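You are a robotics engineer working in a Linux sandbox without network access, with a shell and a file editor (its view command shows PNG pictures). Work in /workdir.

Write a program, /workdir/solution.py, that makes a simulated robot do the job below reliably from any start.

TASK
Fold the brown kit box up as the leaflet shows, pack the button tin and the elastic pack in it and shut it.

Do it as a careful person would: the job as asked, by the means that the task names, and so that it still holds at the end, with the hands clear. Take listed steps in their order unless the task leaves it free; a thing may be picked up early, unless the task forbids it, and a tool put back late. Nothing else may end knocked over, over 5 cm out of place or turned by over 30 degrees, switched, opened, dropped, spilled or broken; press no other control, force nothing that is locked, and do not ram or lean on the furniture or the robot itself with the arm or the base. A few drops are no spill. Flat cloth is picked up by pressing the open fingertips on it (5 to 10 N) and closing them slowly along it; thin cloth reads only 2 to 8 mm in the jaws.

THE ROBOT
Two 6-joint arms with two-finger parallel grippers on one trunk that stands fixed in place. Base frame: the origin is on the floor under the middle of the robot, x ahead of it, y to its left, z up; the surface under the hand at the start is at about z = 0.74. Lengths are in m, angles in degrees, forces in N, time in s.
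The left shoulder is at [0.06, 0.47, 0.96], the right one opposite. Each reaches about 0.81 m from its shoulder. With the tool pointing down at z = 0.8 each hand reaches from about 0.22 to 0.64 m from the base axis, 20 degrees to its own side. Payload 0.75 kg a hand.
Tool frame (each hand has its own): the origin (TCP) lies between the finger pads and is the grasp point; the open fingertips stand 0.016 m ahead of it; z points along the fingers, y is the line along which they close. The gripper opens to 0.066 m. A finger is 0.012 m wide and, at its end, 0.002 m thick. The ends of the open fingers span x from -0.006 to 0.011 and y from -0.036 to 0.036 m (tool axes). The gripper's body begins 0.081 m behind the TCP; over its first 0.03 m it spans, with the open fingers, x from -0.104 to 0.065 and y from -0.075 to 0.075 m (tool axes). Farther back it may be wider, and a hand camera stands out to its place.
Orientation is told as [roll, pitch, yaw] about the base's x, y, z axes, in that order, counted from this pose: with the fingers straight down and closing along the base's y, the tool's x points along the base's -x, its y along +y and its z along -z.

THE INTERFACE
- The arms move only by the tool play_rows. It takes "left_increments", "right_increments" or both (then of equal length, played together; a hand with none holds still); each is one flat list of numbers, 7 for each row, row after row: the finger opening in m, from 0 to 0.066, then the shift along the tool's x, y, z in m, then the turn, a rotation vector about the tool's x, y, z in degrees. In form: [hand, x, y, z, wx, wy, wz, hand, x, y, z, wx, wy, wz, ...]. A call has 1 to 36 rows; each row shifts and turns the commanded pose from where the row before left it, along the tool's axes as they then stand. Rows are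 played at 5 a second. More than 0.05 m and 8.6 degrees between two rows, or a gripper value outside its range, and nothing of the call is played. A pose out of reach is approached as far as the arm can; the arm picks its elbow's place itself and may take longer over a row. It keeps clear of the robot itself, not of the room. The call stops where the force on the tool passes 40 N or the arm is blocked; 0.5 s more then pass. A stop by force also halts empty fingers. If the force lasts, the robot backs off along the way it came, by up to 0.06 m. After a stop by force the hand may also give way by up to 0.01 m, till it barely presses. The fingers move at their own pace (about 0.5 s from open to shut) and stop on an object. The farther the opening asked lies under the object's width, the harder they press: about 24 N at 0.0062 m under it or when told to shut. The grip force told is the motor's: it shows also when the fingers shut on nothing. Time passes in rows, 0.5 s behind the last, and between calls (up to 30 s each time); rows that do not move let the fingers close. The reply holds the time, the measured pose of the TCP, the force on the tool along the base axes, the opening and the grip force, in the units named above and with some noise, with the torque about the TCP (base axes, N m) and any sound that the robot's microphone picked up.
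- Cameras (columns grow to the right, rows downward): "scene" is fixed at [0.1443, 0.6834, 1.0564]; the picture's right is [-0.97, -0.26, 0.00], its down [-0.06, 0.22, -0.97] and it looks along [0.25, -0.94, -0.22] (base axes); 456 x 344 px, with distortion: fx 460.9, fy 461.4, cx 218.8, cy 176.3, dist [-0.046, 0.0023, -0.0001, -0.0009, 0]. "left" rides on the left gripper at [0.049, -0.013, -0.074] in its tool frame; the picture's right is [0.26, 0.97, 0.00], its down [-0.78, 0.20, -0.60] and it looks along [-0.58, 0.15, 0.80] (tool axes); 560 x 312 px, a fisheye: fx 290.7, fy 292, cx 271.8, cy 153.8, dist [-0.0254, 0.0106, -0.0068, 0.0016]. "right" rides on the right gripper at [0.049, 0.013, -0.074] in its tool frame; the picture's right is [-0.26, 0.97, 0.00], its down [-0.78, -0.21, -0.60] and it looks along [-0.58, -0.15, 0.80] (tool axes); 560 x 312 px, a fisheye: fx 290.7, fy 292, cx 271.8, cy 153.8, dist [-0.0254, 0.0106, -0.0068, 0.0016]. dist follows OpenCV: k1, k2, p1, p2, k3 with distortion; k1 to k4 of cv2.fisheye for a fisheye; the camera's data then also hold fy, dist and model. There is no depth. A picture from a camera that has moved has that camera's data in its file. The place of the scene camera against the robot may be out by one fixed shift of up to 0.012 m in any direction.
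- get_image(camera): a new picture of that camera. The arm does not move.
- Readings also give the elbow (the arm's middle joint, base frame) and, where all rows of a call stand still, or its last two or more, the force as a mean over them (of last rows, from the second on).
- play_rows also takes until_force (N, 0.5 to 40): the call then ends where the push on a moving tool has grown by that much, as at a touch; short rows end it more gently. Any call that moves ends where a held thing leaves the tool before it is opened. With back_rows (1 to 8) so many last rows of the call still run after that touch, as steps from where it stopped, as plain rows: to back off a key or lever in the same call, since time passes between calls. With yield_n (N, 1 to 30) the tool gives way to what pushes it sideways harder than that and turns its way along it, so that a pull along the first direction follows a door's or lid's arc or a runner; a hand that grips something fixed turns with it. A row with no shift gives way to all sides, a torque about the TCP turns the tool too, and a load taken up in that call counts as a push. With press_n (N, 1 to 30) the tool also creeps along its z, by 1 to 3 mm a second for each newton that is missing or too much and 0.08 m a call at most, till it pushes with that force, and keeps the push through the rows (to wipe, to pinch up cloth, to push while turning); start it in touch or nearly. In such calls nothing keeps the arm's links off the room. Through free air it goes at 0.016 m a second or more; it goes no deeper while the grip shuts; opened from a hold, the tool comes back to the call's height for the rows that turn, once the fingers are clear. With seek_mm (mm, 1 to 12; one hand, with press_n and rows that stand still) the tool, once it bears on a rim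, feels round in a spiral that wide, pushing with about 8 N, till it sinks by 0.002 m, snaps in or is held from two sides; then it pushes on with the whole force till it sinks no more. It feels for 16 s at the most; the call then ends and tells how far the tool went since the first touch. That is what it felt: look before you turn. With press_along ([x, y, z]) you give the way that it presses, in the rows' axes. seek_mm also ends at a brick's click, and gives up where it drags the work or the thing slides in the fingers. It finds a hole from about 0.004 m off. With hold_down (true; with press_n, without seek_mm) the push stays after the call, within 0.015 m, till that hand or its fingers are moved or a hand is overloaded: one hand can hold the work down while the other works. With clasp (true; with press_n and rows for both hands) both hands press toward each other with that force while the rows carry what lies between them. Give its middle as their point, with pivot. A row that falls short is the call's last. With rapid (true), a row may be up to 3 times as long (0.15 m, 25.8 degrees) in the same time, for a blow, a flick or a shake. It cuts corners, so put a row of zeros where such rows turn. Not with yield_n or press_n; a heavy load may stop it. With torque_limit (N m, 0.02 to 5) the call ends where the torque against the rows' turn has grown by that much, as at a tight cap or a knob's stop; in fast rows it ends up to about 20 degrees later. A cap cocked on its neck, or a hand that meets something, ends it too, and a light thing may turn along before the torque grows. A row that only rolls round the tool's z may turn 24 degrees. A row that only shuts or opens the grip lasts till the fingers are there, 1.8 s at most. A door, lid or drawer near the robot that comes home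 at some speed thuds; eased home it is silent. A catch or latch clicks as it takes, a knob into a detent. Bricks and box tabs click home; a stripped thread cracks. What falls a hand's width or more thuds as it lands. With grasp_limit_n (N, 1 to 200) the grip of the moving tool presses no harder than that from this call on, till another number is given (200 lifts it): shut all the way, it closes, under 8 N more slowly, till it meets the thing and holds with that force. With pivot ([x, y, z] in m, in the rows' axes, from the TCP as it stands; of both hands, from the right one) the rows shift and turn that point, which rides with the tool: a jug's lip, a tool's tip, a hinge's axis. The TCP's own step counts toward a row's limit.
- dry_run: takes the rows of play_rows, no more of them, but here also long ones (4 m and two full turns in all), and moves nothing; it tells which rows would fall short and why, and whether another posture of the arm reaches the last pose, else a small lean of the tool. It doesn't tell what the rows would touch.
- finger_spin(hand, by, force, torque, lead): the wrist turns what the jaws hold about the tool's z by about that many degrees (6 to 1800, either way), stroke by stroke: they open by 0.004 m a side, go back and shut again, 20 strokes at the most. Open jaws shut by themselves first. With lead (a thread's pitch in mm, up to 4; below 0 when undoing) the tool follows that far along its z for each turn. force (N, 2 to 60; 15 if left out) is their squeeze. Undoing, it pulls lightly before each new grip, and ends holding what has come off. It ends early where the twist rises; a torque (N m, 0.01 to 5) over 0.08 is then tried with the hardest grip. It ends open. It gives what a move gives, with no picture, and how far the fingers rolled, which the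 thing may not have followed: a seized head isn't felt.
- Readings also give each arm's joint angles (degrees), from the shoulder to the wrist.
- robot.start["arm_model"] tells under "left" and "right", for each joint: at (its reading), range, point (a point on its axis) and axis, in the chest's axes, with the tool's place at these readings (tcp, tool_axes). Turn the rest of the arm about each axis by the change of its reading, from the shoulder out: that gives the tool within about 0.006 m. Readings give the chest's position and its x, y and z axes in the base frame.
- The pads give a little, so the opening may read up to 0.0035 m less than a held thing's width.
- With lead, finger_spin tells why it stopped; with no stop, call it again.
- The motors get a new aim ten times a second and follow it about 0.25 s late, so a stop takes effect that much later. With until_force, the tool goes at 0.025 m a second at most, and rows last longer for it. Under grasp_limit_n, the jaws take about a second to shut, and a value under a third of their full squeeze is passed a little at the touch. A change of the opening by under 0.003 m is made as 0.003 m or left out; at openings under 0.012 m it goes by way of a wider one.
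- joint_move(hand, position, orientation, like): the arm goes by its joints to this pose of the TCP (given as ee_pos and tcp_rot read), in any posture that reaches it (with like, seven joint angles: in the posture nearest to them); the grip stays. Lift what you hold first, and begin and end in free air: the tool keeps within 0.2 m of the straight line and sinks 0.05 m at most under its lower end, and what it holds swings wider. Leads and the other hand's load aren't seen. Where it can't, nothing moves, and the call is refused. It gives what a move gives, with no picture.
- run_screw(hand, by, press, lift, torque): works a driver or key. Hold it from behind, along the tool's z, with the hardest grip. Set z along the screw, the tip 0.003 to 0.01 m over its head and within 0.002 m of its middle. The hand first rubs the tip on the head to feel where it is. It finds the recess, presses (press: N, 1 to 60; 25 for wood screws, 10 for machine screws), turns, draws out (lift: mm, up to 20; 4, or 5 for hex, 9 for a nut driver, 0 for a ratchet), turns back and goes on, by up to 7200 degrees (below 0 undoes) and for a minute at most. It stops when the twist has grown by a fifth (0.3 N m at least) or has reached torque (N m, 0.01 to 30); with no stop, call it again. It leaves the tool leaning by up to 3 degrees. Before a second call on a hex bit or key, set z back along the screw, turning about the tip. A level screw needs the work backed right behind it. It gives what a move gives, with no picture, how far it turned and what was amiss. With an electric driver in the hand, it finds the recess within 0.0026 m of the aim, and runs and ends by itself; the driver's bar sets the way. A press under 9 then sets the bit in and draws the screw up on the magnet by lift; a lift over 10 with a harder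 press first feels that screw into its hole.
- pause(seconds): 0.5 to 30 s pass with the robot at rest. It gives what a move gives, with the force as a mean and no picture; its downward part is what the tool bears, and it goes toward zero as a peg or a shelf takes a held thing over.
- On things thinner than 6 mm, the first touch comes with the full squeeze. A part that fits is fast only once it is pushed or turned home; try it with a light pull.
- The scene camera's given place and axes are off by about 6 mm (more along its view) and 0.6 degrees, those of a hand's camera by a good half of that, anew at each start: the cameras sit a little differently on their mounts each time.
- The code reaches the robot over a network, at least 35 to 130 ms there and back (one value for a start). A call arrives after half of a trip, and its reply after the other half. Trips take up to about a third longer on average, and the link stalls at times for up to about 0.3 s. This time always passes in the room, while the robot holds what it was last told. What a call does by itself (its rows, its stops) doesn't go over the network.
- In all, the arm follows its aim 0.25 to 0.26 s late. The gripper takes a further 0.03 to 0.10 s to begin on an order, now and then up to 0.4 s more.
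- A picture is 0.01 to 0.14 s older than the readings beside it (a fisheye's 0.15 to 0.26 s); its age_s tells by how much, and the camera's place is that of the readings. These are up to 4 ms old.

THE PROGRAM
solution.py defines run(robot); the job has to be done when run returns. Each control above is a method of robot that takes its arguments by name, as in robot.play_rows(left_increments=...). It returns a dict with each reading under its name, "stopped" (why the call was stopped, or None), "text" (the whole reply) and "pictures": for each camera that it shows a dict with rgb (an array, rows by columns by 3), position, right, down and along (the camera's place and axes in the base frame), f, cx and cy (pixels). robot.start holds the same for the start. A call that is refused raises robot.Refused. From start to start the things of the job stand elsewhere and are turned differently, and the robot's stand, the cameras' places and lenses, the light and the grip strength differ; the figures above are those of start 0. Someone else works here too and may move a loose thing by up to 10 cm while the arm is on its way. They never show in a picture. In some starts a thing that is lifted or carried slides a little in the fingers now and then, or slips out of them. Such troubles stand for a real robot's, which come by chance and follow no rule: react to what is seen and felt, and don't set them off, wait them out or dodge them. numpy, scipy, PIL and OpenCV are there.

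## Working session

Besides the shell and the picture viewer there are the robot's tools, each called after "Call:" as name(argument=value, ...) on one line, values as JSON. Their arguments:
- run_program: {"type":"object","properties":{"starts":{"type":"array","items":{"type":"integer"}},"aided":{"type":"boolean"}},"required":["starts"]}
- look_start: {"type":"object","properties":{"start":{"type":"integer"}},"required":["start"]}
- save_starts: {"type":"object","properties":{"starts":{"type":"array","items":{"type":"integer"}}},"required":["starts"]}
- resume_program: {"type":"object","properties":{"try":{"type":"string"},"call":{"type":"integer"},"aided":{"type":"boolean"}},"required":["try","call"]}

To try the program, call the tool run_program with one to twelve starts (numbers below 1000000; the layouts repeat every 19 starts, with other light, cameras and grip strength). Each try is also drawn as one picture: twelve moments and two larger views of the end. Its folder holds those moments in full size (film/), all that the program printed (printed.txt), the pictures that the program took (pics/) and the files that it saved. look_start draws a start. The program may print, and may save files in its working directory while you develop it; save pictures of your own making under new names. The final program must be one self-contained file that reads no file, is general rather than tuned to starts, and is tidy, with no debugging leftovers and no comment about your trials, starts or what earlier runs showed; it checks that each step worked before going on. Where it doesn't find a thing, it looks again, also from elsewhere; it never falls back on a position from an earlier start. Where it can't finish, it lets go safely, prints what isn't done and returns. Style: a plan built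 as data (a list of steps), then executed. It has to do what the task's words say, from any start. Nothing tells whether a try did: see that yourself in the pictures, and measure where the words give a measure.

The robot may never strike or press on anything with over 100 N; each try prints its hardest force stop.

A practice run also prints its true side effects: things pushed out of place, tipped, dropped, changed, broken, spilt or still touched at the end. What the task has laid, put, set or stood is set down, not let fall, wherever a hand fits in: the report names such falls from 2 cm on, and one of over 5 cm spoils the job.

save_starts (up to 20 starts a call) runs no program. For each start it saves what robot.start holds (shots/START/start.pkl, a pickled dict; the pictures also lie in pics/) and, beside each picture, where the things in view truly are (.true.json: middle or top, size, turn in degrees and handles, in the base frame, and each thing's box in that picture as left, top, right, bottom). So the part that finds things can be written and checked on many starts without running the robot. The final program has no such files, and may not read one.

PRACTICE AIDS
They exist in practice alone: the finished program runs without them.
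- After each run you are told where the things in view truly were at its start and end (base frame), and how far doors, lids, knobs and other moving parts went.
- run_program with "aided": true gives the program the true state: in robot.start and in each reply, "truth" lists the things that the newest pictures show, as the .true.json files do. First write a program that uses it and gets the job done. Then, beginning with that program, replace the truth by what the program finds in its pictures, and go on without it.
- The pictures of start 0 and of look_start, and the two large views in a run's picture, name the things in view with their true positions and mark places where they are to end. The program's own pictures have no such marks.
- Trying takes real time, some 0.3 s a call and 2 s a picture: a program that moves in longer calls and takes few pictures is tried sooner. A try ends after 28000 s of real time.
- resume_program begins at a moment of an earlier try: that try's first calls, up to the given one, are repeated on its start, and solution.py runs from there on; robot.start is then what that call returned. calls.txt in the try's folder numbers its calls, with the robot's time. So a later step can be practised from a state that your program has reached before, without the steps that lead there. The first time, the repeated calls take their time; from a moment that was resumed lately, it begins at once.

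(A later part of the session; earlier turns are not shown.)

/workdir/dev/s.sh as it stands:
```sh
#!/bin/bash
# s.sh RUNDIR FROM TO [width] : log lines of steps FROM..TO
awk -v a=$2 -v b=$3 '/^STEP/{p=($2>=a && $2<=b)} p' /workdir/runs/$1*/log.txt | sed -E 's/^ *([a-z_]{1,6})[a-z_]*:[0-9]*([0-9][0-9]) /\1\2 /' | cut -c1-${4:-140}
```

Call:
run_program(starts=[152,160,165,170,154,157], aided=true)

```text
start 152: the program ran to its end; ended at 793 s after 555 calls; force stops 0; side effects: none; picture: runs/091_start152/film.png
truly, at the start (base frame, m): brown kit box middle [0.327, -0.231, 0.741], turned 178.0 degrees; button tin middle [0.308, 0.124, 0.755], turned -98.0 degrees; brown kit box inside top [0.327, -0.232, 0.743], turned 178.0 degrees; elastic pack middle [0.39, 0.106, 0.755], turned -107.0 degrees; notions tray middle [0.349, 0.115, 0.746], turned -102.0 degrees; brown kit box back wall middle [0.324, -0.342, 0.741], turned to -0.0 degrees (shut 90.0, open 0.0); brown kit box left side middle [0.448, -0.234, 0.741], turned to 0.0 degrees (shut 90.0, open 0.0); brown kit box left back ear middle [0.445, -0.345, 0.741], turned to 0.0 degrees (shut 90.0, open 0.0); brown kit box inner wall middle [0.332, -0.064, 0.741], turned to -0.0 degrees (shut 90.0, open 0.0); brown kit box front wall middle [0.33, -0.12, 0.741], turned to -0.0 degrees (shut 90.0, open 0.0); brown kit box wall top middle [0.331, -0.092, 0.741], turned to -0.0 degrees (shut 90.0, open 0.0); brown kit box left front ear middle [0.451, -0.122, 0.741], turned to -0.0 degrees (shut 90.0, open 0.0); brown kit box right side middle [0.206, -0.227, 0.741], turned to 0.0 degrees (shut 90.0, open 0.0); brown kit box lid middle [0.321, -0.448, 0.741], turned to 0.0 degrees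 (shut 90.0, open 0.0); brown kit box right back ear middle [0.203, -0.338, 0.741], turned to 0.0 degrees (shut 90.0, open 0.0); brown kit box left lid wing middle [0.432, -0.454, 0.741], turned to 0.0 degrees (shut 90.0, open 0.0)
truly, at the end (base frame, m): notions tray middle [0.349, 0.115, 0.746], turned -102.0 degrees; brown kit box wall top middle [0.34, -0.024, 0.79], turned to 93.4 degrees (shut 90.0, open 0.0); brown kit box lid flap middle [0.341, -0.033, 0.777], turned to 88.8 degrees (shut 90.0, open 0.0); brown kit box front wall middle [0.34, -0.021, 0.766], turned to 89.4 degrees (shut 90.0, open 0.0); brown kit box back wall middle [0.347, -0.195, 0.766], turned to 87.2 degrees (shut 90.0, open 0.0); brown kit box lid middle [0.344, -0.115, 0.794], turned to 90.3 degrees (shut 90.0, open 0.0); brown kit box right lid wing middle [0.251, -0.114, 0.775], turned to 89.6 degrees (shut 90.0, open 0.0); brown kit box right side middle [0.247, -0.111, 0.766], turned to 90.3 degrees (shut 90.0, open 0.0); brown kit box left side middle [0.44, -0.104, 0.766], turned to 89.9 degrees (shut 90.0, open 0.0); kit box leaflet middle [0.652, -0.13, 0.873], turned -105.0 degrees; yellow t-shirt middle [0.659, 0.265, 0.776], its own corners (two of the hem, then the upper outer ends) [[0.655, 0.344, 0.745], [0.663, 0.272, 0.745], [0.561, 0.216, 0.745], [0.736, 0.32, 0.745]], the middle of its top edge [0.636, 0.181, 0.749], 21% lying open; laundry tray middle [0.65, 0.268, 0.777], turned 180.0 degrees
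truly, parts that move: brown kit box back wall turns from 90 (shut) to 0 (open) degrees: -0 at the start, -1.7 to 90.5 on the way, 87.2 at the end; brown kit box left side turns from 90 (shut) to 0 (open) degrees: 0 at the start, 0 to 152.7 on the way, 89.9 at the end; brown kit box left back ear turns from 90 (shut) to 0 (open) degrees: 0 at the start, -51 to 148.5 on the way, 89.4 at the end; brown kit box inner wall turns from 90 (shut) to 0 (open) degrees: -0 at the start, -0 to 98.2 on the way, 85.7 at the end; brown kit box front wall turns from 90 (shut) to 0 (open) degrees: -0 at the start, -0 to 90.5 on the way, 89.4 at the end; brown kit box wall top turns from 90 (shut) to 0 (open) degrees: -0 at the start, -0 to 103.2 on the way, 93.4 at the end; brown kit box left front ear turns from 90 (shut) to 0 (open) degrees: -0 at the start, -51 to 147.6 on the way, 89.6 at the end; brown kit box right side turns from 90 (shut) to 0 (open) degrees: 0 at the start, 0 to 152.9 on the way, 90.3 at the end
The box is folded, packed and shut.

start 160: the program ran to its end; ended at 760 s after 564 calls; force stops 0; side effects: none; picture: runs/091_start160/film.png
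truly, at the start (base frame, m): brown kit box middle [0.327, -0.126, 0.741], turned -172.0 degrees; button tin middle [0.38, 0.261, 0.755], turned 176.0 degrees; brown kit box inside top [0.327, -0.128, 0.743], turned -172.0 degrees; elastic pack middle [0.368, 0.178, 0.755], turned 167.0 degrees; brown kit box inner wall middle [0.304, 0.039, 0.741], turned to -0.0 degrees (shut 90.0, open 0.0); notions tray middle [0.374, 0.22, 0.746], turned 172.0 degrees; brown kit box wall top middle [0.308, 0.012, 0.741], turned to -0.0 degrees (shut 90.0, open 0.0); brown kit box front wall middle [0.312, -0.016, 0.741], turned to -0.0 degrees (shut 90.0, open 0.0); brown kit box left front ear middle [0.431, 0.002, 0.741], turned to -0.0 degrees (shut 90.0, open 0.0); brown kit box right front ear middle [0.192, -0.031, 0.741], turned to -0.0 degrees (shut 90.0, open 0.0); brown kit box right side middle [0.206, -0.142, 0.741], turned to 0.0 degrees (shut 90.0, open 0.0); brown kit box left side middle [0.447, -0.11, 0.741], turned to 0.0 degrees (shut 90.0, open 0.0); brown kit box back wall middle [0.341, -0.236, 0.741], turned to -0.0 degrees (shut 90.0, open 0.0); brown kit box right back ear middle [0.221, -0.252, 0.741], turned to 0.0 degrees (shut 90.0, open 0.0); brown kit box left back ear middle [0.461, -0.219, 0.741], turned to 0.0 degrees (shut 90.0, open 0.0); kit box leaflet middle [0.668, -0.045, 0.873], turned -109.0 degrees
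truly, at the end (base frame, m): brown kit box wall top middle [0.332, -0.031, 0.79], turned to 90.9 degrees (shut 90.0, open 0.0); brown kit box front wall middle [0.331, -0.028, 0.766], turned to 89.4 degrees (shut 90.0, open 0.0); brown kit box lid flap middle [0.332, -0.039, 0.774], turned to 88.0 degrees (shut 90.0, open 0.0); notions tray middle [0.374, 0.22, 0.746], turned 172.0 degrees; brown kit box back wall middle [0.338, -0.202, 0.766], turned to 87.3 degrees (shut 90.0, open 0.0); brown kit box lid middle [0.335, -0.122, 0.792], turned to 91.4 degrees (shut 90.0, open 0.0); brown kit box right lid wing middle [0.242, -0.121, 0.773], turned to 87.9 degrees (shut 90.0, open 0.0); brown kit box right side middle [0.238, -0.118, 0.766], turned to 90.0 degrees (shut 90.0, open 0.0); brown kit box left side middle [0.431, -0.111, 0.766], turned to 89.5 degrees (shut 90.0, open 0.0); kit box leaflet middle [0.668, -0.045, 0.873], turned -109.0 degrees
truly, parts that move: brown kit box inner wall turns from 90 (shut) to 0 (open) degrees: -0 at the start, -0 to 109.7 on the way, 88.2 at the end; brown kit box wall top turns from 90 (shut) to 0 (open) degrees: -0 at the start, -0 to 99 on the way, 90.9 at the end; brown kit box front wall turns from 90 (shut) to 0 (open) degrees: -0 at the start, -0 to 90.6 on the way, 89.4 at the end; brown kit box left front ear turns from 90 (shut) to 0 (open) degrees: -0 at the start, -28.7 to 146.8 on the way, 89.6 at the end; brown kit box right front ear turns from 90 (shut) to 0 (open) degrees: -0 at the start, -49.5 to 149.6 on the way, 89.6 at the end; brown kit box right side turns from 90 (shut) to 0 (open) degrees: 0 at the start, 0 to 152.2 on the way, 90 at the end; brown kit box left side turns from 90 (shut) to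 0 (open) degrees: 0 at the start, 0 to 147 on the way, 89.5 at the end; brown kit box back wall turns from 90 (shut) to 0 (open) degrees: -0 at the start, -3.9 to 90.5 on the way, 87.3 at the end
The box is folded, packed and shut.

start 165: the program ran to its end; ended at 824 s after 596 calls; force stops 0; side effects: none; picture: runs/091_start165/film.png
truly, at the start (base frame, m): brown kit box middle [0.343, -0.135, 0.741], turned 176.0 degrees; button tin middle [0.401, 0.27, 0.755], turned 98.0 degrees; brown kit box inside top [0.343, -0.137, 0.743], turned 176.0 degrees; elastic pack middle [0.317, 0.264, 0.755], turned 89.0 degrees; brown kit box front wall middle [0.351, -0.024, 0.741], turned to -0.0 degrees (shut 90.0, open 0.0); brown kit box wall top middle [0.353, 0.004, 0.741], turned to -0.0 degrees (shut 90.0, open 0.0); brown kit box inner wall middle [0.355, 0.031, 0.741], turned to -0.0 degrees (shut 90.0, open 0.0); brown kit box right side middle [0.222, -0.126, 0.741], turned to 0.0 degrees (shut 90.0, open 0.0); brown kit box left side middle [0.464, -0.143, 0.741], turned to 0.0 degrees (shut 90.0, open 0.0); brown kit box right front ear middle [0.231, -0.014, 0.741], turned to -0.0 degrees (shut 90.0, open 0.0); brown kit box left front ear middle [0.472, -0.031, 0.741], turned to -0.0 degrees (shut 90.0, open 0.0); notions tray middle [0.359, 0.267, 0.746], turned 94.0 degrees; brown kit box back wall middle [0.335, -0.246, 0.741], turned to -0.0 degrees (shut 90.0, open 0.0); brown kit box right back ear middle [0.215, -0.237, 0.741], turned to 0.0 degrees (shut 90.0, open 0.0); brown kit box left back ear middle [0.456, -0.254, 0.741], turned to 0.0 degrees (shut 90.0, open 0.0); kit box leaflet middle [0.644, -0.148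, 0.873], turned -74.0 degrees
truly, at the end (base frame, m): brown kit box wall top middle [0.344, -0.018, 0.79], turned to 91.3 degrees (shut 90.0, open 0.0); brown kit box front wall middle [0.343, -0.015, 0.766], turned to 89.4 degrees (shut 90.0, open 0.0); brown kit box lid flap middle [0.344, -0.027, 0.775], turned to 88.3 degrees (shut 90.0, open 0.0); brown kit box back wall middle [0.363, -0.189, 0.766], turned to 87.3 degrees (shut 90.0, open 0.0); notions tray middle [0.359, 0.267, 0.746], turned 94.0 degrees; brown kit box lid middle [0.354, -0.109, 0.793], turned to 91.0 degrees (shut 90.0, open 0.0); brown kit box right lid wing middle [0.261, -0.115, 0.774], turned to 87.9 degrees (shut 90.0, open 0.0); brown kit box right side middle [0.257, -0.112, 0.766], turned to 89.9 degrees (shut 90.0, open 0.0); brown kit box left side middle [0.449, -0.09, 0.766], turned to 89.7 degrees (shut 90.0, open 0.0); kit box leaflet middle [0.646, -0.149, 0.873], turned -74.0 degrees
truly, parts that move: brown kit box front wall turns from 90 (shut) to 0 (open) degrees: -0 at the start, -0 to 90.5 on the way, 89.4 at the end; brown kit box wall top turns from 90 (shut) to 0 (open) degrees: -0 at the start, -0 to 102.9 on the way, 91.3 at the end; brown kit box inner wall turns from 90 (shut) to 0 (open) degrees: -0 at the start, -0 to 110 on the way, 87.9 at the end; brown kit box right side turns from 90 (shut) to 0 (open) degrees: 0 at the start, 0 to 152.5 on the way, 89.9 at the end; brown kit box left side turns from 90 (shut) to 0 (open) degrees: 0 at the start, 0 to 152.1 on the way, 89.7 at the end; brown kit box right front ear turns from 90 (shut) to 0 (open) degrees: -0 at the start, -48.2 to 144.8 on the way, 89.6 at the end; brown kit box left front ear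 turns from 90 (shut) to 0 (open) degrees: -0 at the start, -49.2 to 147.4 on the way, 89.6 at the end; brown kit box back wall turns from 90 (shut) to 0 (open) degrees: -0 at the start, -1.7 to 90.6 on the way, 87.3 at the end
shut the lid: the lid is held up
The box is folded, packed and shut.

start 170: the program ran to its end; ended at 773 s after 565 calls; force stops 0; side effects: none; picture: runs/091_start170/film.png
truly, at the start (base frame, m): brown kit box middle [0.258, -0.14, 0.741], turned -178.0 degrees; button tin middle [0.351, 0.284, 0.755], turned 166.0 degrees; brown kit box inside top [0.258, -0.141, 0.743], turned -178.0 degrees; elastic pack middle [0.326, 0.204, 0.755], turned 157.0 degrees; notions tray middle [0.338, 0.244, 0.746], turned 162.0 degrees; brown kit box inner wall middle [0.252, 0.027, 0.741], turned to -0.0 degrees (shut 90.0, open 0.0); brown kit box left front ear middle [0.375, -0.024, 0.741], turned to -0.0 degrees (shut 90.0, open 0.0); brown kit box front wall middle [0.254, -0.028, 0.741], turned to -0.0 degrees (shut 90.0, open 0.0); brown kit box wall top middle [0.253, -0.001, 0.741], turned to -0.0 degrees (shut 90.0, open 0.0); brown kit box left side middle [0.379, -0.136, 0.741], turned to 0.0 degrees (shut 90.0, open 0.0); yellow t-shirt middle [0.659, 0.365, 0.776], its own corners (two of the hem, then the upper outer ends) [[0.655, 0.444, 0.745], [0.663, 0.372, 0.745], [0.561, 0.316, 0.745], [0.736, 0.42, 0.745]], the middle of its top edge [0.636, 0.281, 0.749], 21% lying open; laundry tray middle [0.65, 0.368, 0.777], turned 180.0 degrees; brown kit box back wall middle [0.261, -0.251, 0.741], turned to -0.0 degrees (shut 90.0, open 0.0); brown kit box left back ear middle [0.382, -0.247, 0.741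], turned to 0.0 degrees (shut 90.0, open 0.0); kit box leaflet middle [0.639, -0.174, 0.873], turned -92.0 degrees
truly, at the end (base frame, m): brown kit box wall top middle [0.342, -0.031, 0.79], turned to 91.6 degrees (shut 90.0, open 0.0); brown kit box front wall middle [0.342, -0.027, 0.766], turned to 89.4 degrees (shut 90.0, open 0.0); brown kit box lid flap middle [0.343, -0.039, 0.775], turned to 88.2 degrees (shut 90.0, open 0.0); notions tray middle [0.338, 0.244, 0.746], turned 162.0 degrees; brown kit box back wall middle [0.347, -0.202, 0.766], turned to 87.3 degrees (shut 90.0, open 0.0); brown kit box lid middle [0.345, -0.121, 0.793], turned to 91.1 degrees (shut 90.0, open 0.0); brown kit box right lid wing middle [0.253, -0.12, 0.774], turned to 89.3 degrees (shut 90.0, open 0.0); brown kit box right side middle [0.248, -0.117, 0.766], turned to 90.1 degrees (shut 90.0, open 0.0); brown kit box left side middle [0.441, -0.111, 0.766], turned to 89.9 degrees (shut 90.0, open 0.0); kit box leaflet middle [0.639, -0.174, 0.873], turned -92.0 degrees; yellow t-shirt middle [0.66, 0.365, 0.776], its own corners (two of the hem, then the upper outer ends) [[0.655, 0.444, 0.745], [0.663, 0.372, 0.745], [0.561, 0.315, 0.745], [0.737, 0.42, 0.745]], the middle of its top edge [0.637, 0.281, 0.749], 21% lying open
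truly, parts that move: brown kit box inner wall turns from 90 (shut) to 0 (open) degrees: -0 at the start, -0 to 109.6 on the way, 87.5 at the end; brown kit box left front ear turns from 90 (shut) to 0 (open) degrees: -0 at the start, -47.1 to 147.1 on the way, 89.6 at the end; brown kit box front wall turns from 90 (shut) to 0 (open) degrees: -0 at the start, -0 to 90.5 on the way, 89.4 at the end; brown kit box wall top turns from 90 (shut) to 0 (open) degrees: -0 at the start, -0 to 101.4 on the way, 91.6 at the end; brown kit box left side turns from 90 (shut) to 0 (open) degrees: 0 at the start, 0 to 151.6 on the way, 89.9 at the end; brown kit box back wall turns from 90 (shut) to 0 (open) degrees: -0 at the start, -1.7 to 90.5 on the way, 87.3 at the end; brown kit box left back ear turns from 90 (shut) to 0 (open) degrees: 0 at the start, -47 to 149.7 on the way, 89.4 at the end; brown kit box left lid wing turns from 90 (shut) to 0 (open) degrees: 0 at the start, -0.2 to 147.2 on the way, 87.9 at the end
The box is folded, packed and shut.

start 154: the program ran to its end; ended at 220 s after 199 calls; force stops 0; side effects: none; picture: runs/091_start154/film.png
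truly, at the start (base frame, m): brown kit box middle [0.324, -0.17, 0.741], turned 152.0 degrees; button tin middle [0.396, 0.163, 0.755], turned 100.0 degrees; brown kit box inside top [0.324, -0.172, 0.743], turned 152.0 degrees; elastic pack middle [0.312, 0.154, 0.755], turned 91.0 degrees; brown kit box front wall middle [0.376, -0.072, 0.741], turned to -0.0 degrees (shut 90.0, open 0.0); brown kit box right side middle [0.217, -0.114, 0.741], turned to 0.0 degrees (shut 90.0, open 0.0); brown kit box wall top middle [0.389, -0.047, 0.741], turned to -0.0 degrees (shut 90.0, open 0.0); brown kit box back wall middle [0.273, -0.269, 0.741], turned to -0.0 degrees (shut 90.0, open 0.0); brown kit box left side middle [0.432, -0.226, 0.741], turned to 0.0 degrees (shut 90.0, open 0.0); brown kit box right front ear middle [0.269, -0.015, 0.741], turned to -0.0 degrees (shut 90.0, open 0.0); brown kit box inner wall middle [0.402, -0.023, 0.741], turned to -0.0 degrees (shut 90.0, open 0.0); brown kit box left front ear middle [0.484, -0.127, 0.741], turned to -0.0 degrees (shut 90.0, open 0.0); brown kit box right back ear middle [0.166, -0.212, 0.741], turned to 0.0 degrees (shut 90.0, open 0.0); brown kit box left back ear middle [0.38, -0.324, 0.741], turned to 0.0 degrees (shut 90.0, open 0.0); notions tray middle [0.354, 0.159, 0.746], turned 96.0 degrees; brown kit box lid middle [0.224, -0.363, 0.741], turned to -0.0 degrees (shut 90.0, open 0.0)
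truly, at the end (base frame, m): brown kit box middle [0.29, -0.173, 0.741], turned 175.0 degrees; button tin middle [0.396, 0.163, 0.755], turned 100.0 degrees; brown kit box inside top [0.29, -0.175, 0.743], turned 175.0 degrees; elastic pack middle [0.312, 0.154, 0.755], turned 91.0 degrees; brown kit box lid middle [0.272, -0.39, 0.742], turned to -0.0 degrees (shut 90.0, open 0.0); brown kit box lid flap middle [0.264, -0.491, 0.741], turned to 0.0 degrees (shut 90.0, open 0.0); brown kit box inner wall middle [0.304, -0.008, 0.747], turned to 0.6 degrees (shut 90.0, open 0.0); brown kit box wall top middle [0.301, -0.035, 0.745], turned to 0.9 degrees (shut 90.0, open 0.0); brown kit box left lid wing middle [0.383, -0.402, 0.742], turned to 0.4 degrees (shut 90.0, open 0.0); brown kit box right lid wing middle [0.161, -0.384, 0.742], turned to 0.3 degrees (shut 90.0, open 0.0); notions tray middle [0.354, 0.159, 0.746], turned 96.0 degrees; brown kit box front wall middle [0.299, -0.062, 0.743], turned to 3.3 degrees (shut 90.0, open 0.0); brown kit box back wall middle [0.281, -0.284, 0.742], turned to 0.0 degrees (shut 90.0, open 0.0); brown kit box left front ear middle [0.418, -0.071, 0.752], turned to 1.9 degrees (shut 90.0, open 0.0); brown kit box left back ear middle [0.4, -0.293, 0.751], turned to 1.3 degrees (shut 90.0, open 0.0); brown kit box right front ear middle [0.179, -0.051, 0.743], turned to 2.6 degrees (shut 90.0, open 0.0)
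truly, parts that move: brown kit box front wall turns from 90 (shut) to 0 (open) degrees: -0 at the start, -0 to 18.4 on the way, 3.3 at the end; brown kit box right side turns from 90 (shut) to 0 (open) degrees: 0 at the start, -0.5 to 1.3 on the way, 1.2 at the end; brown kit box wall top turns from 90 (shut) to 0 (open) degrees: -0 at the start, -0 to 0.9 on the way, 0.9 at the end; brown kit box back wall turns from 90 (shut) to 0 (open) degrees: -0 at the start, -16.5 to 0.1 on the way, 0 at the end; brown kit box left side turns from 90 (shut) to 0 (open) degrees: 0 at the start, 0 to 50.7 on the way, 22.5 at the end; brown kit box right front ear turns from 90 (shut) to 0 (open) degrees: -0 at the start, -0 to 17.7 on the way, 2.6 at the end; brown kit box inner wall turns from 90 (shut) to 0 (open) degrees: -0 at the start, -0 to 0.7 on the way, 0.6 at the end; brown kit box left front ear turns from 90 (shut) to 0 (open) degrees: -0 at the start, -0 to 17.1 on the way, 1.9 at the end
lift the far side: the side still lies flat
lift the far side: the ear is not between the fingers
lift the far side: the ear is not between the fingers
lift the far side: the ear is not between the fingers
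lift the far side: the ear is not between the fingers
lift the far side: the ear is not between the fingers
Not done: lift the far side; fold the far side up; make room at the near side; lift the near side; fold the near side up; make room at the far side; fold the near back ear in; fold the far back ear in; fold the far front ear in; fold the near front ear in; crease the top of the front wall; raise the front wall; roll the front wall over the ears; click the tabs home; raise the back wall; fold the near wing in; fold the far wing in; fold the flap in; draw the box within the left hand's reach; pack the button tin; pack the elastic pack; shut the lid

start 157: the program ran to its end; ended at 732 s after 551 calls; force stops 0; side effects: none; picture: runs/091_start157/film.png
truly, at the start (base frame, m): brown kit box middle [0.326, -0.056, 0.741], turned 172.0 degrees; button tin middle [0.445, 0.222, 0.755], turned 11.0 degrees; brown kit box inside top [0.326, -0.057, 0.743], turned 172.0 degrees; elastic pack middle [0.435, 0.305, 0.755], turned 2.0 degrees; brown kit box back wall middle [0.309, -0.166, 0.741], turned to -0.0 degrees (shut 90.0, open 0.0); brown kit box left side middle [0.446, -0.074, 0.741], turned to 0.0 degrees (shut 90.0, open 0.0); brown kit box left back ear middle [0.429, -0.183, 0.741], turned to 0.0 degrees (shut 90.0, open 0.0); brown kit box right side middle [0.206, -0.038, 0.741], turned to 0.0 degrees (shut 90.0, open 0.0); notions tray middle [0.44, 0.263, 0.746], turned 7.0 degrees; brown kit box right back ear middle [0.19, -0.147, 0.741], turned to 0.0 degrees (shut 90.0, open 0.0); brown kit box front wall middle [0.342, 0.054, 0.741], turned to -0.0 degrees (shut 90.0, open 0.0); brown kit box lid middle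 [0.294, -0.271, 0.741], turned to -0.0 degrees (shut 90.0, open 0.0); brown kit box wall top middle [0.346, 0.082, 0.741], turned to -0.0 degrees (shut 90.0, open 0.0); brown kit box left front ear middle [0.462, 0.038, 0.741], turned to -0.0 degrees (shut 90.0, open 0.0); brown kit box left lid wing middle [0.403, -0.29, 0.741], turned to 0.0 degrees (shut 90.0, open 0.0); brown kit box right front ear middle [0.223, 0.073, 0.741], turned to -0.0 degrees (shut 90.0, open 0.0)
truly, at the end (base frame, m): brown kit box wall top middle [0.346, -0.029, 0.79], turned to 93.3 degrees (shut 90.0, open 0.0); brown kit box front wall middle [0.346, -0.025, 0.766], turned to 89.4 degrees (shut 90.0, open 0.0); brown kit box lid flap middle [0.346, -0.037, 0.773], turned to 87.6 degrees (shut 90.0, open 0.0); brown kit box back wall middle [0.349, -0.2, 0.766], turned to 87.3 degrees (shut 90.0, open 0.0); notions tray middle [0.44, 0.263, 0.746], turned 7.0 degrees; brown kit box lid middle [0.348, -0.119, 0.792], turned to 91.9 degrees (shut 90.0, open 0.0); brown kit box right lid wing middle [0.255, -0.118, 0.773], turned to 88.9 degrees (shut 90.0, open 0.0); brown kit box right side middle [0.251, -0.114, 0.766], turned to 90.2 degrees (shut 90.0, open 0.0); brown kit box left side middle [0.444, -0.11, 0.766], turned to 89.9 degrees (shut 90.0, open 0.0); kit box leaflet middle [0.75, -0.018, 0.873], turned -91.0 degrees
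truly, parts that move: brown kit box back wall turns from 90 (shut) to 0 (open) degrees: -0 at the start, -1.7 to 90.5 on the way, 87.3 at the end; brown kit box left side turns from 90 (shut) to 0 (open) degrees: 0 at the start, -0.1 to 150.8 on the way, 89.9 at the end; brown kit box left back ear turns from 90 (shut) to 0 (open) degrees: 0 at the start, -44.2 to 149.8 on the way, 89.4 at the end; brown kit box right side turns from 90 (shut) to 0 (open) degrees: 0 at the start, 0 to 152.8 on the way, 90.2 at the end; brown kit box right back ear turns from 90 (shut) to 0 (open) degrees: 0 at the start, -52.5 to 152.8 on the way, 89.4 at the end; brown kit box front wall turns from 90 (shut) to 0 (open) degrees: -0 at the start, -0 to 90.5 on the way, 89.4 at the end; brown kit box lid turns from 90 (shut) to 0 (open) degrees: -0 at the start, -6 to 92.4 on the way, 91.9 at the end; brown kit box wall top turns from 90 (shut) to 0 (open) degrees: -0 at the start, -0 to 101.7 on the way, 93.3 at the end
The box is folded, packed and shut.
```

```bash
cd /workdir && dev/s.sh 091_start154 0 1 150 | head -70
```

```text
STEP 0 find the blank call 0 t 0
TEXT right joints allow a turn about the tool's z of: [130.0, -220.0]
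survey71 r [-29 -51 227] e [1 -1 -3] f [5 9 0] g66.1 box 324 -170 -28 but[396 163 755 100 0] ela[312 154 755 91 0]
TEXT taken
LOOK 0 r ok 164 170 err [7.4 -11.4 3.7]
TEXT left joints allow a turn about the tool's z of: [220.0, -120.0]
survey81 l [-150 305 198] e [1 0 -2] f [7 -9 0] g66.1
survey82 r [24 -33 131] e [0 0 1] f [0 2 3] g66.1
LOOK 1 r ok 107 123 err [7.7 -8.2 0.5]
survey83 r [0 -48 131] e [-1 0 1] f [5 6 -2] g66.1
LOOK 2 r ok 102 103 err [7.5 -7.8 0.4]
survey86 l [-56 102 151] e [0 -2 1] f [-7 11 0] g66.1
LOOK 3 l ok 127 146 err [3.6 -6.9 0.8]
survey87 l [-24 74 133] e [0 0 3] f [-6 13 0] g66.1
LOOK 4 l ok 130 139 err [3.5 -6. 0.5]
off [3.5 -6. 0.5] L [0.8 -0.1 -0.3 -3.9 -1. -0.1] R [0.4 0.2 0.2 -3.9 -0.8 3.2]
STEP 1 lift the far side call 23 t 25
look_f03 r [-29 -231 171] e [1 -1 1] f [6 2 0] g66.1
LOOK 5 r ok 174 203 err [-0.9 0.1 -0.2]
pinch_04 r [119 -106 80] e [0 -1 0] f [-8 -1 2] g61.9
pinch_05 r [118 -106 9] e [0 -1 -1] f [0 0 4] g61.9
pinch_06 r [118 -107 0] e [0 -2 -2] f [-2 0 15] g61.9
pinch_07 r [115 -109 0] e [-3 -4 -2] f [1 0 3] g42.3 box 320 -169 -28
pinch_11 r [115 -109 0] e [0 0 0] f [5 1 -4] g42.3
carry59 r [176 -46 2] e [0 1 2] f [-8 -3 2] g42.3 box 340 -184 -1
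tilt_s23 r [108 -108 21] e [0 1 -2] f [2 0 5] g42.3 box 346 -182 -2 sF=51
tilt_s25 r [92 -109 45] e [0 1 -2] f [4 2 -8] g46.2 box 332 -182 -2 tilt 6 sF=21
press_17 l [1 54 19] e [1 -1 4] f [-6 12 5] g0.0 tilt 5 B=-7 Lid=2
press_18 l [0 54 9] e [0 -1 6] f [0 0 22] g0.0 box 330 -182 -3 tilt 8 F=9 B=-12 sF=15 feN=8 feF=7 Lid=-1
press_20 l [-4 58 2] e [-4 3 0] f [8 -13 14] g0.0 box 327 -178 -3 tilt 8
look_f02 r [84 -100 74] e [-8 9 -11] f [6 11 -19] g47.3 box 324 -176 -4 tilt 18 F=18 B=-16 sF=8 feN=18 feF=17 beN=-6 Lid=-3
look_f03 r [-30 -230 170] e [0 0 0] f [7 4 1] g66.1 box 322 -176 -3 F=3 B=0 sF=16 feN=3 feF=2 Lid=-0
LOOK 6 r ok 160 218 err [-2.1 -1.2 -1. ] F 0/3~0 sF 9/16~2 feN 0/3~0 beF -2/1~3
PRINT lift the far side: the side still lies flat
<lambda>:1733 r [5 -235 170] e [-1 0 0] f [4 2 -1] g66.1
<lambda>:1734 r [5 -236 207] e [0 0 2] f [0 1 -5] g66.1 beN=1
<lambda>:1736 r [1 -260 201] e [1 0 1] f [7 3 1] g66.1
<lambda>:1733 l [13 60 -1] e [0 3 1] f [0 0 -2] g0.0 box 321 -173 -3
<lambda>:1734 l [8 81 24] e [1 1 -3] f [7 -14 -5] g14.0 box 319 -172 -3
<lambda>:1735 l [6 81 117] e [-1 0 -3] f [0 2 -5] g14.0
<lambda>:1736 l [1 232 200] e [1 2 0] f [-7 10 -3] g14.0
look_f03 r [-30 -230 171] e [0 0 1] f [7 1 0] g66.1
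LOOK 7 r ok 181 239 err [-1.5 -4.3 -0.9] F 0/3~0 beF -3/1~3
pinch_04 r [120 -105 81] e [2 0 1] f [-6 -4 2] g61.9
pinch_05 r [118 -104 10] e [0 1 0] f [1 0 4] g61.9
pinch_06 r [117 -105 0] e [-1 0 -2] f [-1 -1 14] g61.9
pinch_07 r [116 -106 1] e [-2 -1 -1] f [2 0 4] g39.2 box 317 -172 -3 sF=21
PRINT lift the far side: the ear is not between the fingers
<lambda>:1733 r [115 -106 1] e [-2 -1 0] f [2 1 -3] g39.2
<lambda>:1734 r [116 -106 35] e [1 0 -1] f [2 1 -5] g53.2
<lambda>:1735 r [116 -105 120] e [1 1 0] f [1 0 -6] g53.2
<lambda>:1736 r [0 -261 201] e [0 -1 1] f [7 1 1] g53.2
<lambda>:1733 l [8 232 201] e [2 2 0] f [1 -4 1] g14.0
<lambda>:1734 l [9 234 234] e [2 2 -2] f [-2 2 -6] g28.0
<lambda>:1736 l [0 231 198] e [0 1 -2] f [8 -12 1] g28.0
look_f03 r [-30 -228 171] e [0 2 1] f [5 0 1] g66.1
LOOK 8 r ok 168 237 err [-4.3 -3. -1. ] F 0/3~0 beF -3/1~3
pinch_04 r [119 -104 81] e [0 1 1] f [-7 -4 1] g61.9
pinch_05 r [118 -104 11] e [-1 1 1] f [0 0 3] g61.9
pinch_06 r [117 -105 0] e [-1 0 -2] f [-1 -1 14] g61.6
pinch_07 r [116 -107 0] e [-3 -2 -2] f [3 0 4] g38.6 box 311 -174 -3
PRINT lift the far side: the ear is not between the fingers
<lambda>:1733 r [114 -108 0] e [-2 -1 0] f [4 1 -2] g38.4
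<lambda>:1734 r [115 -107 34] e [-1 0 -1] f [0 0 -6] g52.4 box 307 -174 -3
<lambda>:1735 r [116 -107 119] e [0 0 -1] f [0 0 -6] g52.4
<lambda>:1736 r [-1 -260 200] e [-1 0 0] f [6 3 2] g52.4
<lambda>:1733 l [3 231 198] e [0 1 -2] f [7 -12 1] g28.0
<lambda>:1734 l [2 231 234] e [0 0 0] f [-2 2 -5] g42.0
<lambda>:1736 l [0 231 201] e [0 1 1] f [0 2 -1] g42.0
look_f03 r [-29 -231 171] e [1 -1 1] f [8 0 0] g66.1
```

```bash
cd /workdir && cat src/e_sides.py
```

```text
# ------------------------------------------------------------------------------ looking and holding

def require(condition, complaint):
    if not condition:
        raise Trouble(complaint)


def rise(hand, height):
    """Straight up to this height, unless the hand is higher."""
    point = hand.goal()[0]
    if point[2] < height:
        hand.go(((point[0], point[1], height),))


def look_from_back(cell, height=170, distance=230):
    rise(cell.right, height / 2)
    cell.look(cell.right, ((-30, -distance, height), aim(0, 0, -90), OPEN),
              ((0, 20 - distance, height + 50), aim(0, 0, -115), OPEN))


def look_from_front(cell):
    rise(cell.left, 85)
    cell.look(cell.left, ((-25, 210, 170), aim(0, 0, 90), OPEN), ((0, 190, 220), aim(0, 0, 115), OPEN))


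def look_past_holder(cell):
    (look_from_front if cell.holding is hold_by_right else look_from_back)(cell)


def press_floor(hand, u, v, axes, force):
    hand.go((vec(u, v, 53) - 40 * axes[:, 2], axes, 0), ((u, v, 15),))
    hand.press(-force * Z, (u, v, CARD), speed=30)
    hand.touch = hand.joints
    hand.go(((u, v, 2),))


def hold_by_left(cell):
    press_floor(cell.left, 0, 55, aim(40, -75, 90), 22)


def hold_by_right(cell, u=0, v=-50):
    press_floor(cell.right, u, v, aim(40, 85, 180), 15)


def hold(cell, way, *where):
    """Has the box held in this way, if it is not held so yet."""
    if cell.holding is not way:
        release(cell)
        way(cell, *where)
        cell.holding = way
        cell.belief.box_moved(2)


def release(cell):
    if cell.holding is None:
        return
    hand = cell.right if cell.holding is hold_by_right else cell.left
    hand.press(NO_FORCE)
    point = hand.goal()[0]
    if cell.holding is hold_by_wall:
        hand.go((None, None, 30), STAY, STAY)
    hand.go((point + 15 * Z,), (point + (0, 50 * (cell.holding is hold_by_left), 80),))
    cell.holding = None


def carry(cell, hand, x, y):
    """Takes the box, which the hand grips, to a place on the table and sets it square to the robot."""
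    point, axes = hand.tip()
    origin, square = cell.from_base((x, y, TABLE), np.eye(3))
    twist = rotation_vector(square)
    way = [(k * origin + rotation(k * twist) @ point + 4 * Z, rotation(k * twist) @ axes) for k in (0, 0.5, 1)]
    try:
        hand.go(*way, (origin + square @ point,), speed=70, spin=20, holding="the box")
    finally:
        now, now_axes = hand.tip()
        turned = np.degrees(rotation_vector(now_axes @ axes.T)[2])
        cell.belief.box_carried(5, now - turn(Z, turned) @ point, turned)


def survey(cell):
    """Finds the blank, and learns from it how far the arms' readings are off."""
    left, right, belief = cell.left, cell.right, cell.belief
    belief.box_moved(0, (360, -150))
    for y in (-200, -100, -300):
        right.go((*cell.from_base((330, y, TABLE + 230), FINGERS_DOWN), OPEN))
        if belief.find(cell.view(right), 160, 45):
            break
    else:
        raise Trouble("the blank is not in sight")
    y = belief.box()[1][1]

    def above(x, beside, height, axes):
        return (*cell.from_base((x, y + beside, TABLE + height), axes), OPEN)

    left.go(above(320, 340, 200, FINGERS_DOWN))
    cell.look(right, above(340, -40, 130, aim(20, 120, -90)))
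    cell.look(right, above(310, -40, 130, aim(25, 0, -130)))
    aside = max(0, -120 - y)
    cell.together([above(330, 60 + aside, 150, aim(25, -90, 180))], [above(320, -260, 170, aim(0, 0, -120))])
    cell.look(left, STAY)
    cell.look(left, above(340, 20 + aside, 130, aim(30, -70, 90)))
    look_from_front(cell)


# ------------------------------------------------------------------------------ the sides and their ears

def pinch_ear(cell, s):
    """Grips a flat back ear by its edges, one fingertip sliding into the slit beside it."""
    hand, place = cell.right, vec(118.5 * s, -105, 0)

    def axes(lean):
        return aim(lean + (0, 0, 1.5, -1.5, 3, 0)[cell.attempt % 6], 90 + 90 * s, -90)

    def closing(openings, rows):
        return [(None, None, opening) for opening in openings for _ in range(rows)]

    hand.touch = None
    hand.go((place + 80 * Z, axes(2.5), 62))
    hand.go((place + 10 * Z,), speed=100, within=2.5)
    hand.press(-12 * Z, place + 2 * Z, speed=30)
    hand.go(*closing((58.9, 55.8, 52.7, 49.6, 46.5), 2), (None, axes(1.5)), (None, axes(0.3)), STAY,
            *closing((43.4, 40.3), 3), *closing((37.2, 0), 2))
    cell.belief.box_moved(3)
    require(40 < hand.opening < 45, "the ear is not between the fingers")
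    hand.go(hand.tip(), push=NO_FORCE)


def tilt_side(cell, s):
    """Turns the pinched ear about the side's crease, far enough for a finger to get under the side."""
    hand = cell.right
    point, axes = hand.tip()
    pivot = point + (-25.2 * s, 0, 2.5)
    way = [swing(point, axes, pivot, -s * Y, angle) for angle in range(5, 51, 5)]
    cell.belief.expect(end("side", s), 21, 8)
    cell.belief.expect(end("back ear", s), 0, 4)
    cell.belief.box_moved(4)
    hand.go(*way, spin=30)
    point, axes = way[-1]
    hand.go((None, None, 46), STAY, (point - 20 * axes[:, 2] + 12 * Z,))


def lift_side(cell, s, place=None):
    release(cell)
    look_from_back(cell)
    if cell.angle(end("side", s)) < 11:
        pinch_ear(cell, s)
        if place:
            carry(cell, cell.right, *place)
        tilt_side(cell, s)
        hold(cell, hold_by_left)
        look_from_back(cell)
    require(cell.angle(end("side", s)) >= 11, "the side still lies flat")


def fold_side(cell, s):
    """Pushes the side well past upright and keeps it there, so that it springs back to upright."""
    hand, name, axes = cell.right, end("side", s), aim(30, 90, -90)
    finger = np.sign(axes[0, 1]) * s

    def pushing(angle, effort=1.0):
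        edge, frame = spot(name, {name: angle}, s * 145.5, -20)
        force = frame[:, 2] * effort * (6 + 0.3 * max(0, angle - 132))
        if angle > 90:
            point = spot(name, {name: angle}, s * 134, -20)[0] - 1.5 * (angle > 105) * frame[:, 2]
            return (*finger_at(point, axes, 46, finger), force)
        point = finger_at(edge - 12 * Z, axes, 46, finger)[0]
        inmost = (s * (point + finger_points(46, [finger], 12) @ axes.T)[:, 0]).min()
        return point + X * (edge[0] - s * inmost), axes, 46, force * (1, 1, 0.5)

    if cell.angle(name) < 11:
        lift_side(cell, s)
    hold(cell, hold_by_left)
    rest = float(np.clip(cell.angle(name), 20, 70))
    outside = pushing(rest)[0] + (9 * s, 0, 2)
    hand.go((outside + 70 * Z, axes, 46), (outside,))
    cell.belief.expect(name, 92, 8)
    cell.belief.box_moved(3)
    for ear in ("front ear", "back ear"):
        cell.belief.expect(end(ear, s), -18, 8)
    hand.go(pushing(rest, 0), *[pushing(a) for a in (30, 40, 50, 60, 75, 90, 105, 120, 130, 140, 150) if a > rest],
            speed=60)
    cell.wait(10)
    hand.go(pushing(135, 0.6), pushing(120, 0.4), pushing(105, 0.2), pushing(91, 0), pushing(70, 0),
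            (pushing(70)[0] + 35 * Z,), speed=100)
    look_from_back(cell)
    require(cell.angle(name) > 84, "the side does not stand")


def grip_side(cell, s, v):
    hand, name = cell.right, end("side", s)
    point = spot(name, cell.belief.angles(), 127 * s, v, CARD / 2)[0]
    axes = turn(s * Y, min(90 - cell.angle(name), 10) / 2) @ aim(0, 90, -90)
    hand.go((point - 50 * axes[:, 2], axes, 34), (point,), *[STAY] * 4, SHUT, STAY, STAY)
    require(hand.opening > 0.5, "the side is not between the fingers")


def shift_box(cell, x, y):
    release(cell)
    grip_side(cell, FAR, -50)
    carry(cell, cell.right, x, y)
    cell.right.back_off(30, 50)
    look_from_back(cell)
    require(np.linalg.norm(cell.belief.box()[1][:2] - (x, y)) < 15, "the box has not come along")


def fold_ear(cell, s, ear):
    """Sweeps an ear round with the pad of an open finger, low down, and keeps it there a while."""
    name, e = end(ear, s), 1 if ear == "front ear" else -1
    hand = cell.left if e > 0 else cell.right
    axes = aim(42, -82 if s > 0 else -100, 90) if e > 0 else aim(45, 90 if s > 0 else 100, -90)
    finger, least, most, dwell = np.sign(axes[0, 1]) * s, *((77, 148, 3) if e > 0 else (81, 157, 5))
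    hold(cell, hold_by_right if e > 0 else hold_by_left)
    look_past_holder(cell)
    angles = cell.belief.angles()

    def pushing(angle):
        v = e * (83.2 + (45 if angle < 60 else 40))
        return against(name, {**angles, name: angle}, 109 * s, v, axes, 56, finger, bite=2)

    cell.belief.expect(name, None, 20)
    cell.belief.expect(end("side", s), None, 4)
    cell.belief.box_moved(2)
    if angles[name] < 45:
        u = 104 + 56 * np.sin(np.radians(10 - min(angles[name], -10)))
        outside = finger_at((s * u, e * 116, 12), axes, 56, finger)[0]
        hand.go((outside + (0, 20 * e, 60), axes, 56))
        hand.go((outside + (0, 15 * e, 15),), (outside,), speed=100)
        hand.go(finger_at((110 * s, 119 * e, 12), axes, 56, finger), *map(pushing, (0, 15, 30, 45)), speed=70)
    else:
        most, dwell = most + 5, dwell + 3
        hand.go((pushing(50)[0] + (0, 10 * e, 70), axes, 56), pushing(50))
    hand.go(*map(pushing, (60, 75, 90, 105, 120, 135, 146, most)), speed=70)
    cell.belief.expect(name, 80, 15)
    cell.wait(dwell)
    hand.go(*map(pushing, (130, 105, 85, 68)), (pushing(68)[0] + (0, 10 * e, 60),), speed=100)
    look_past_holder(cell)
    require(cell.angle(name) >= least, "the ear has sprung back")
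```

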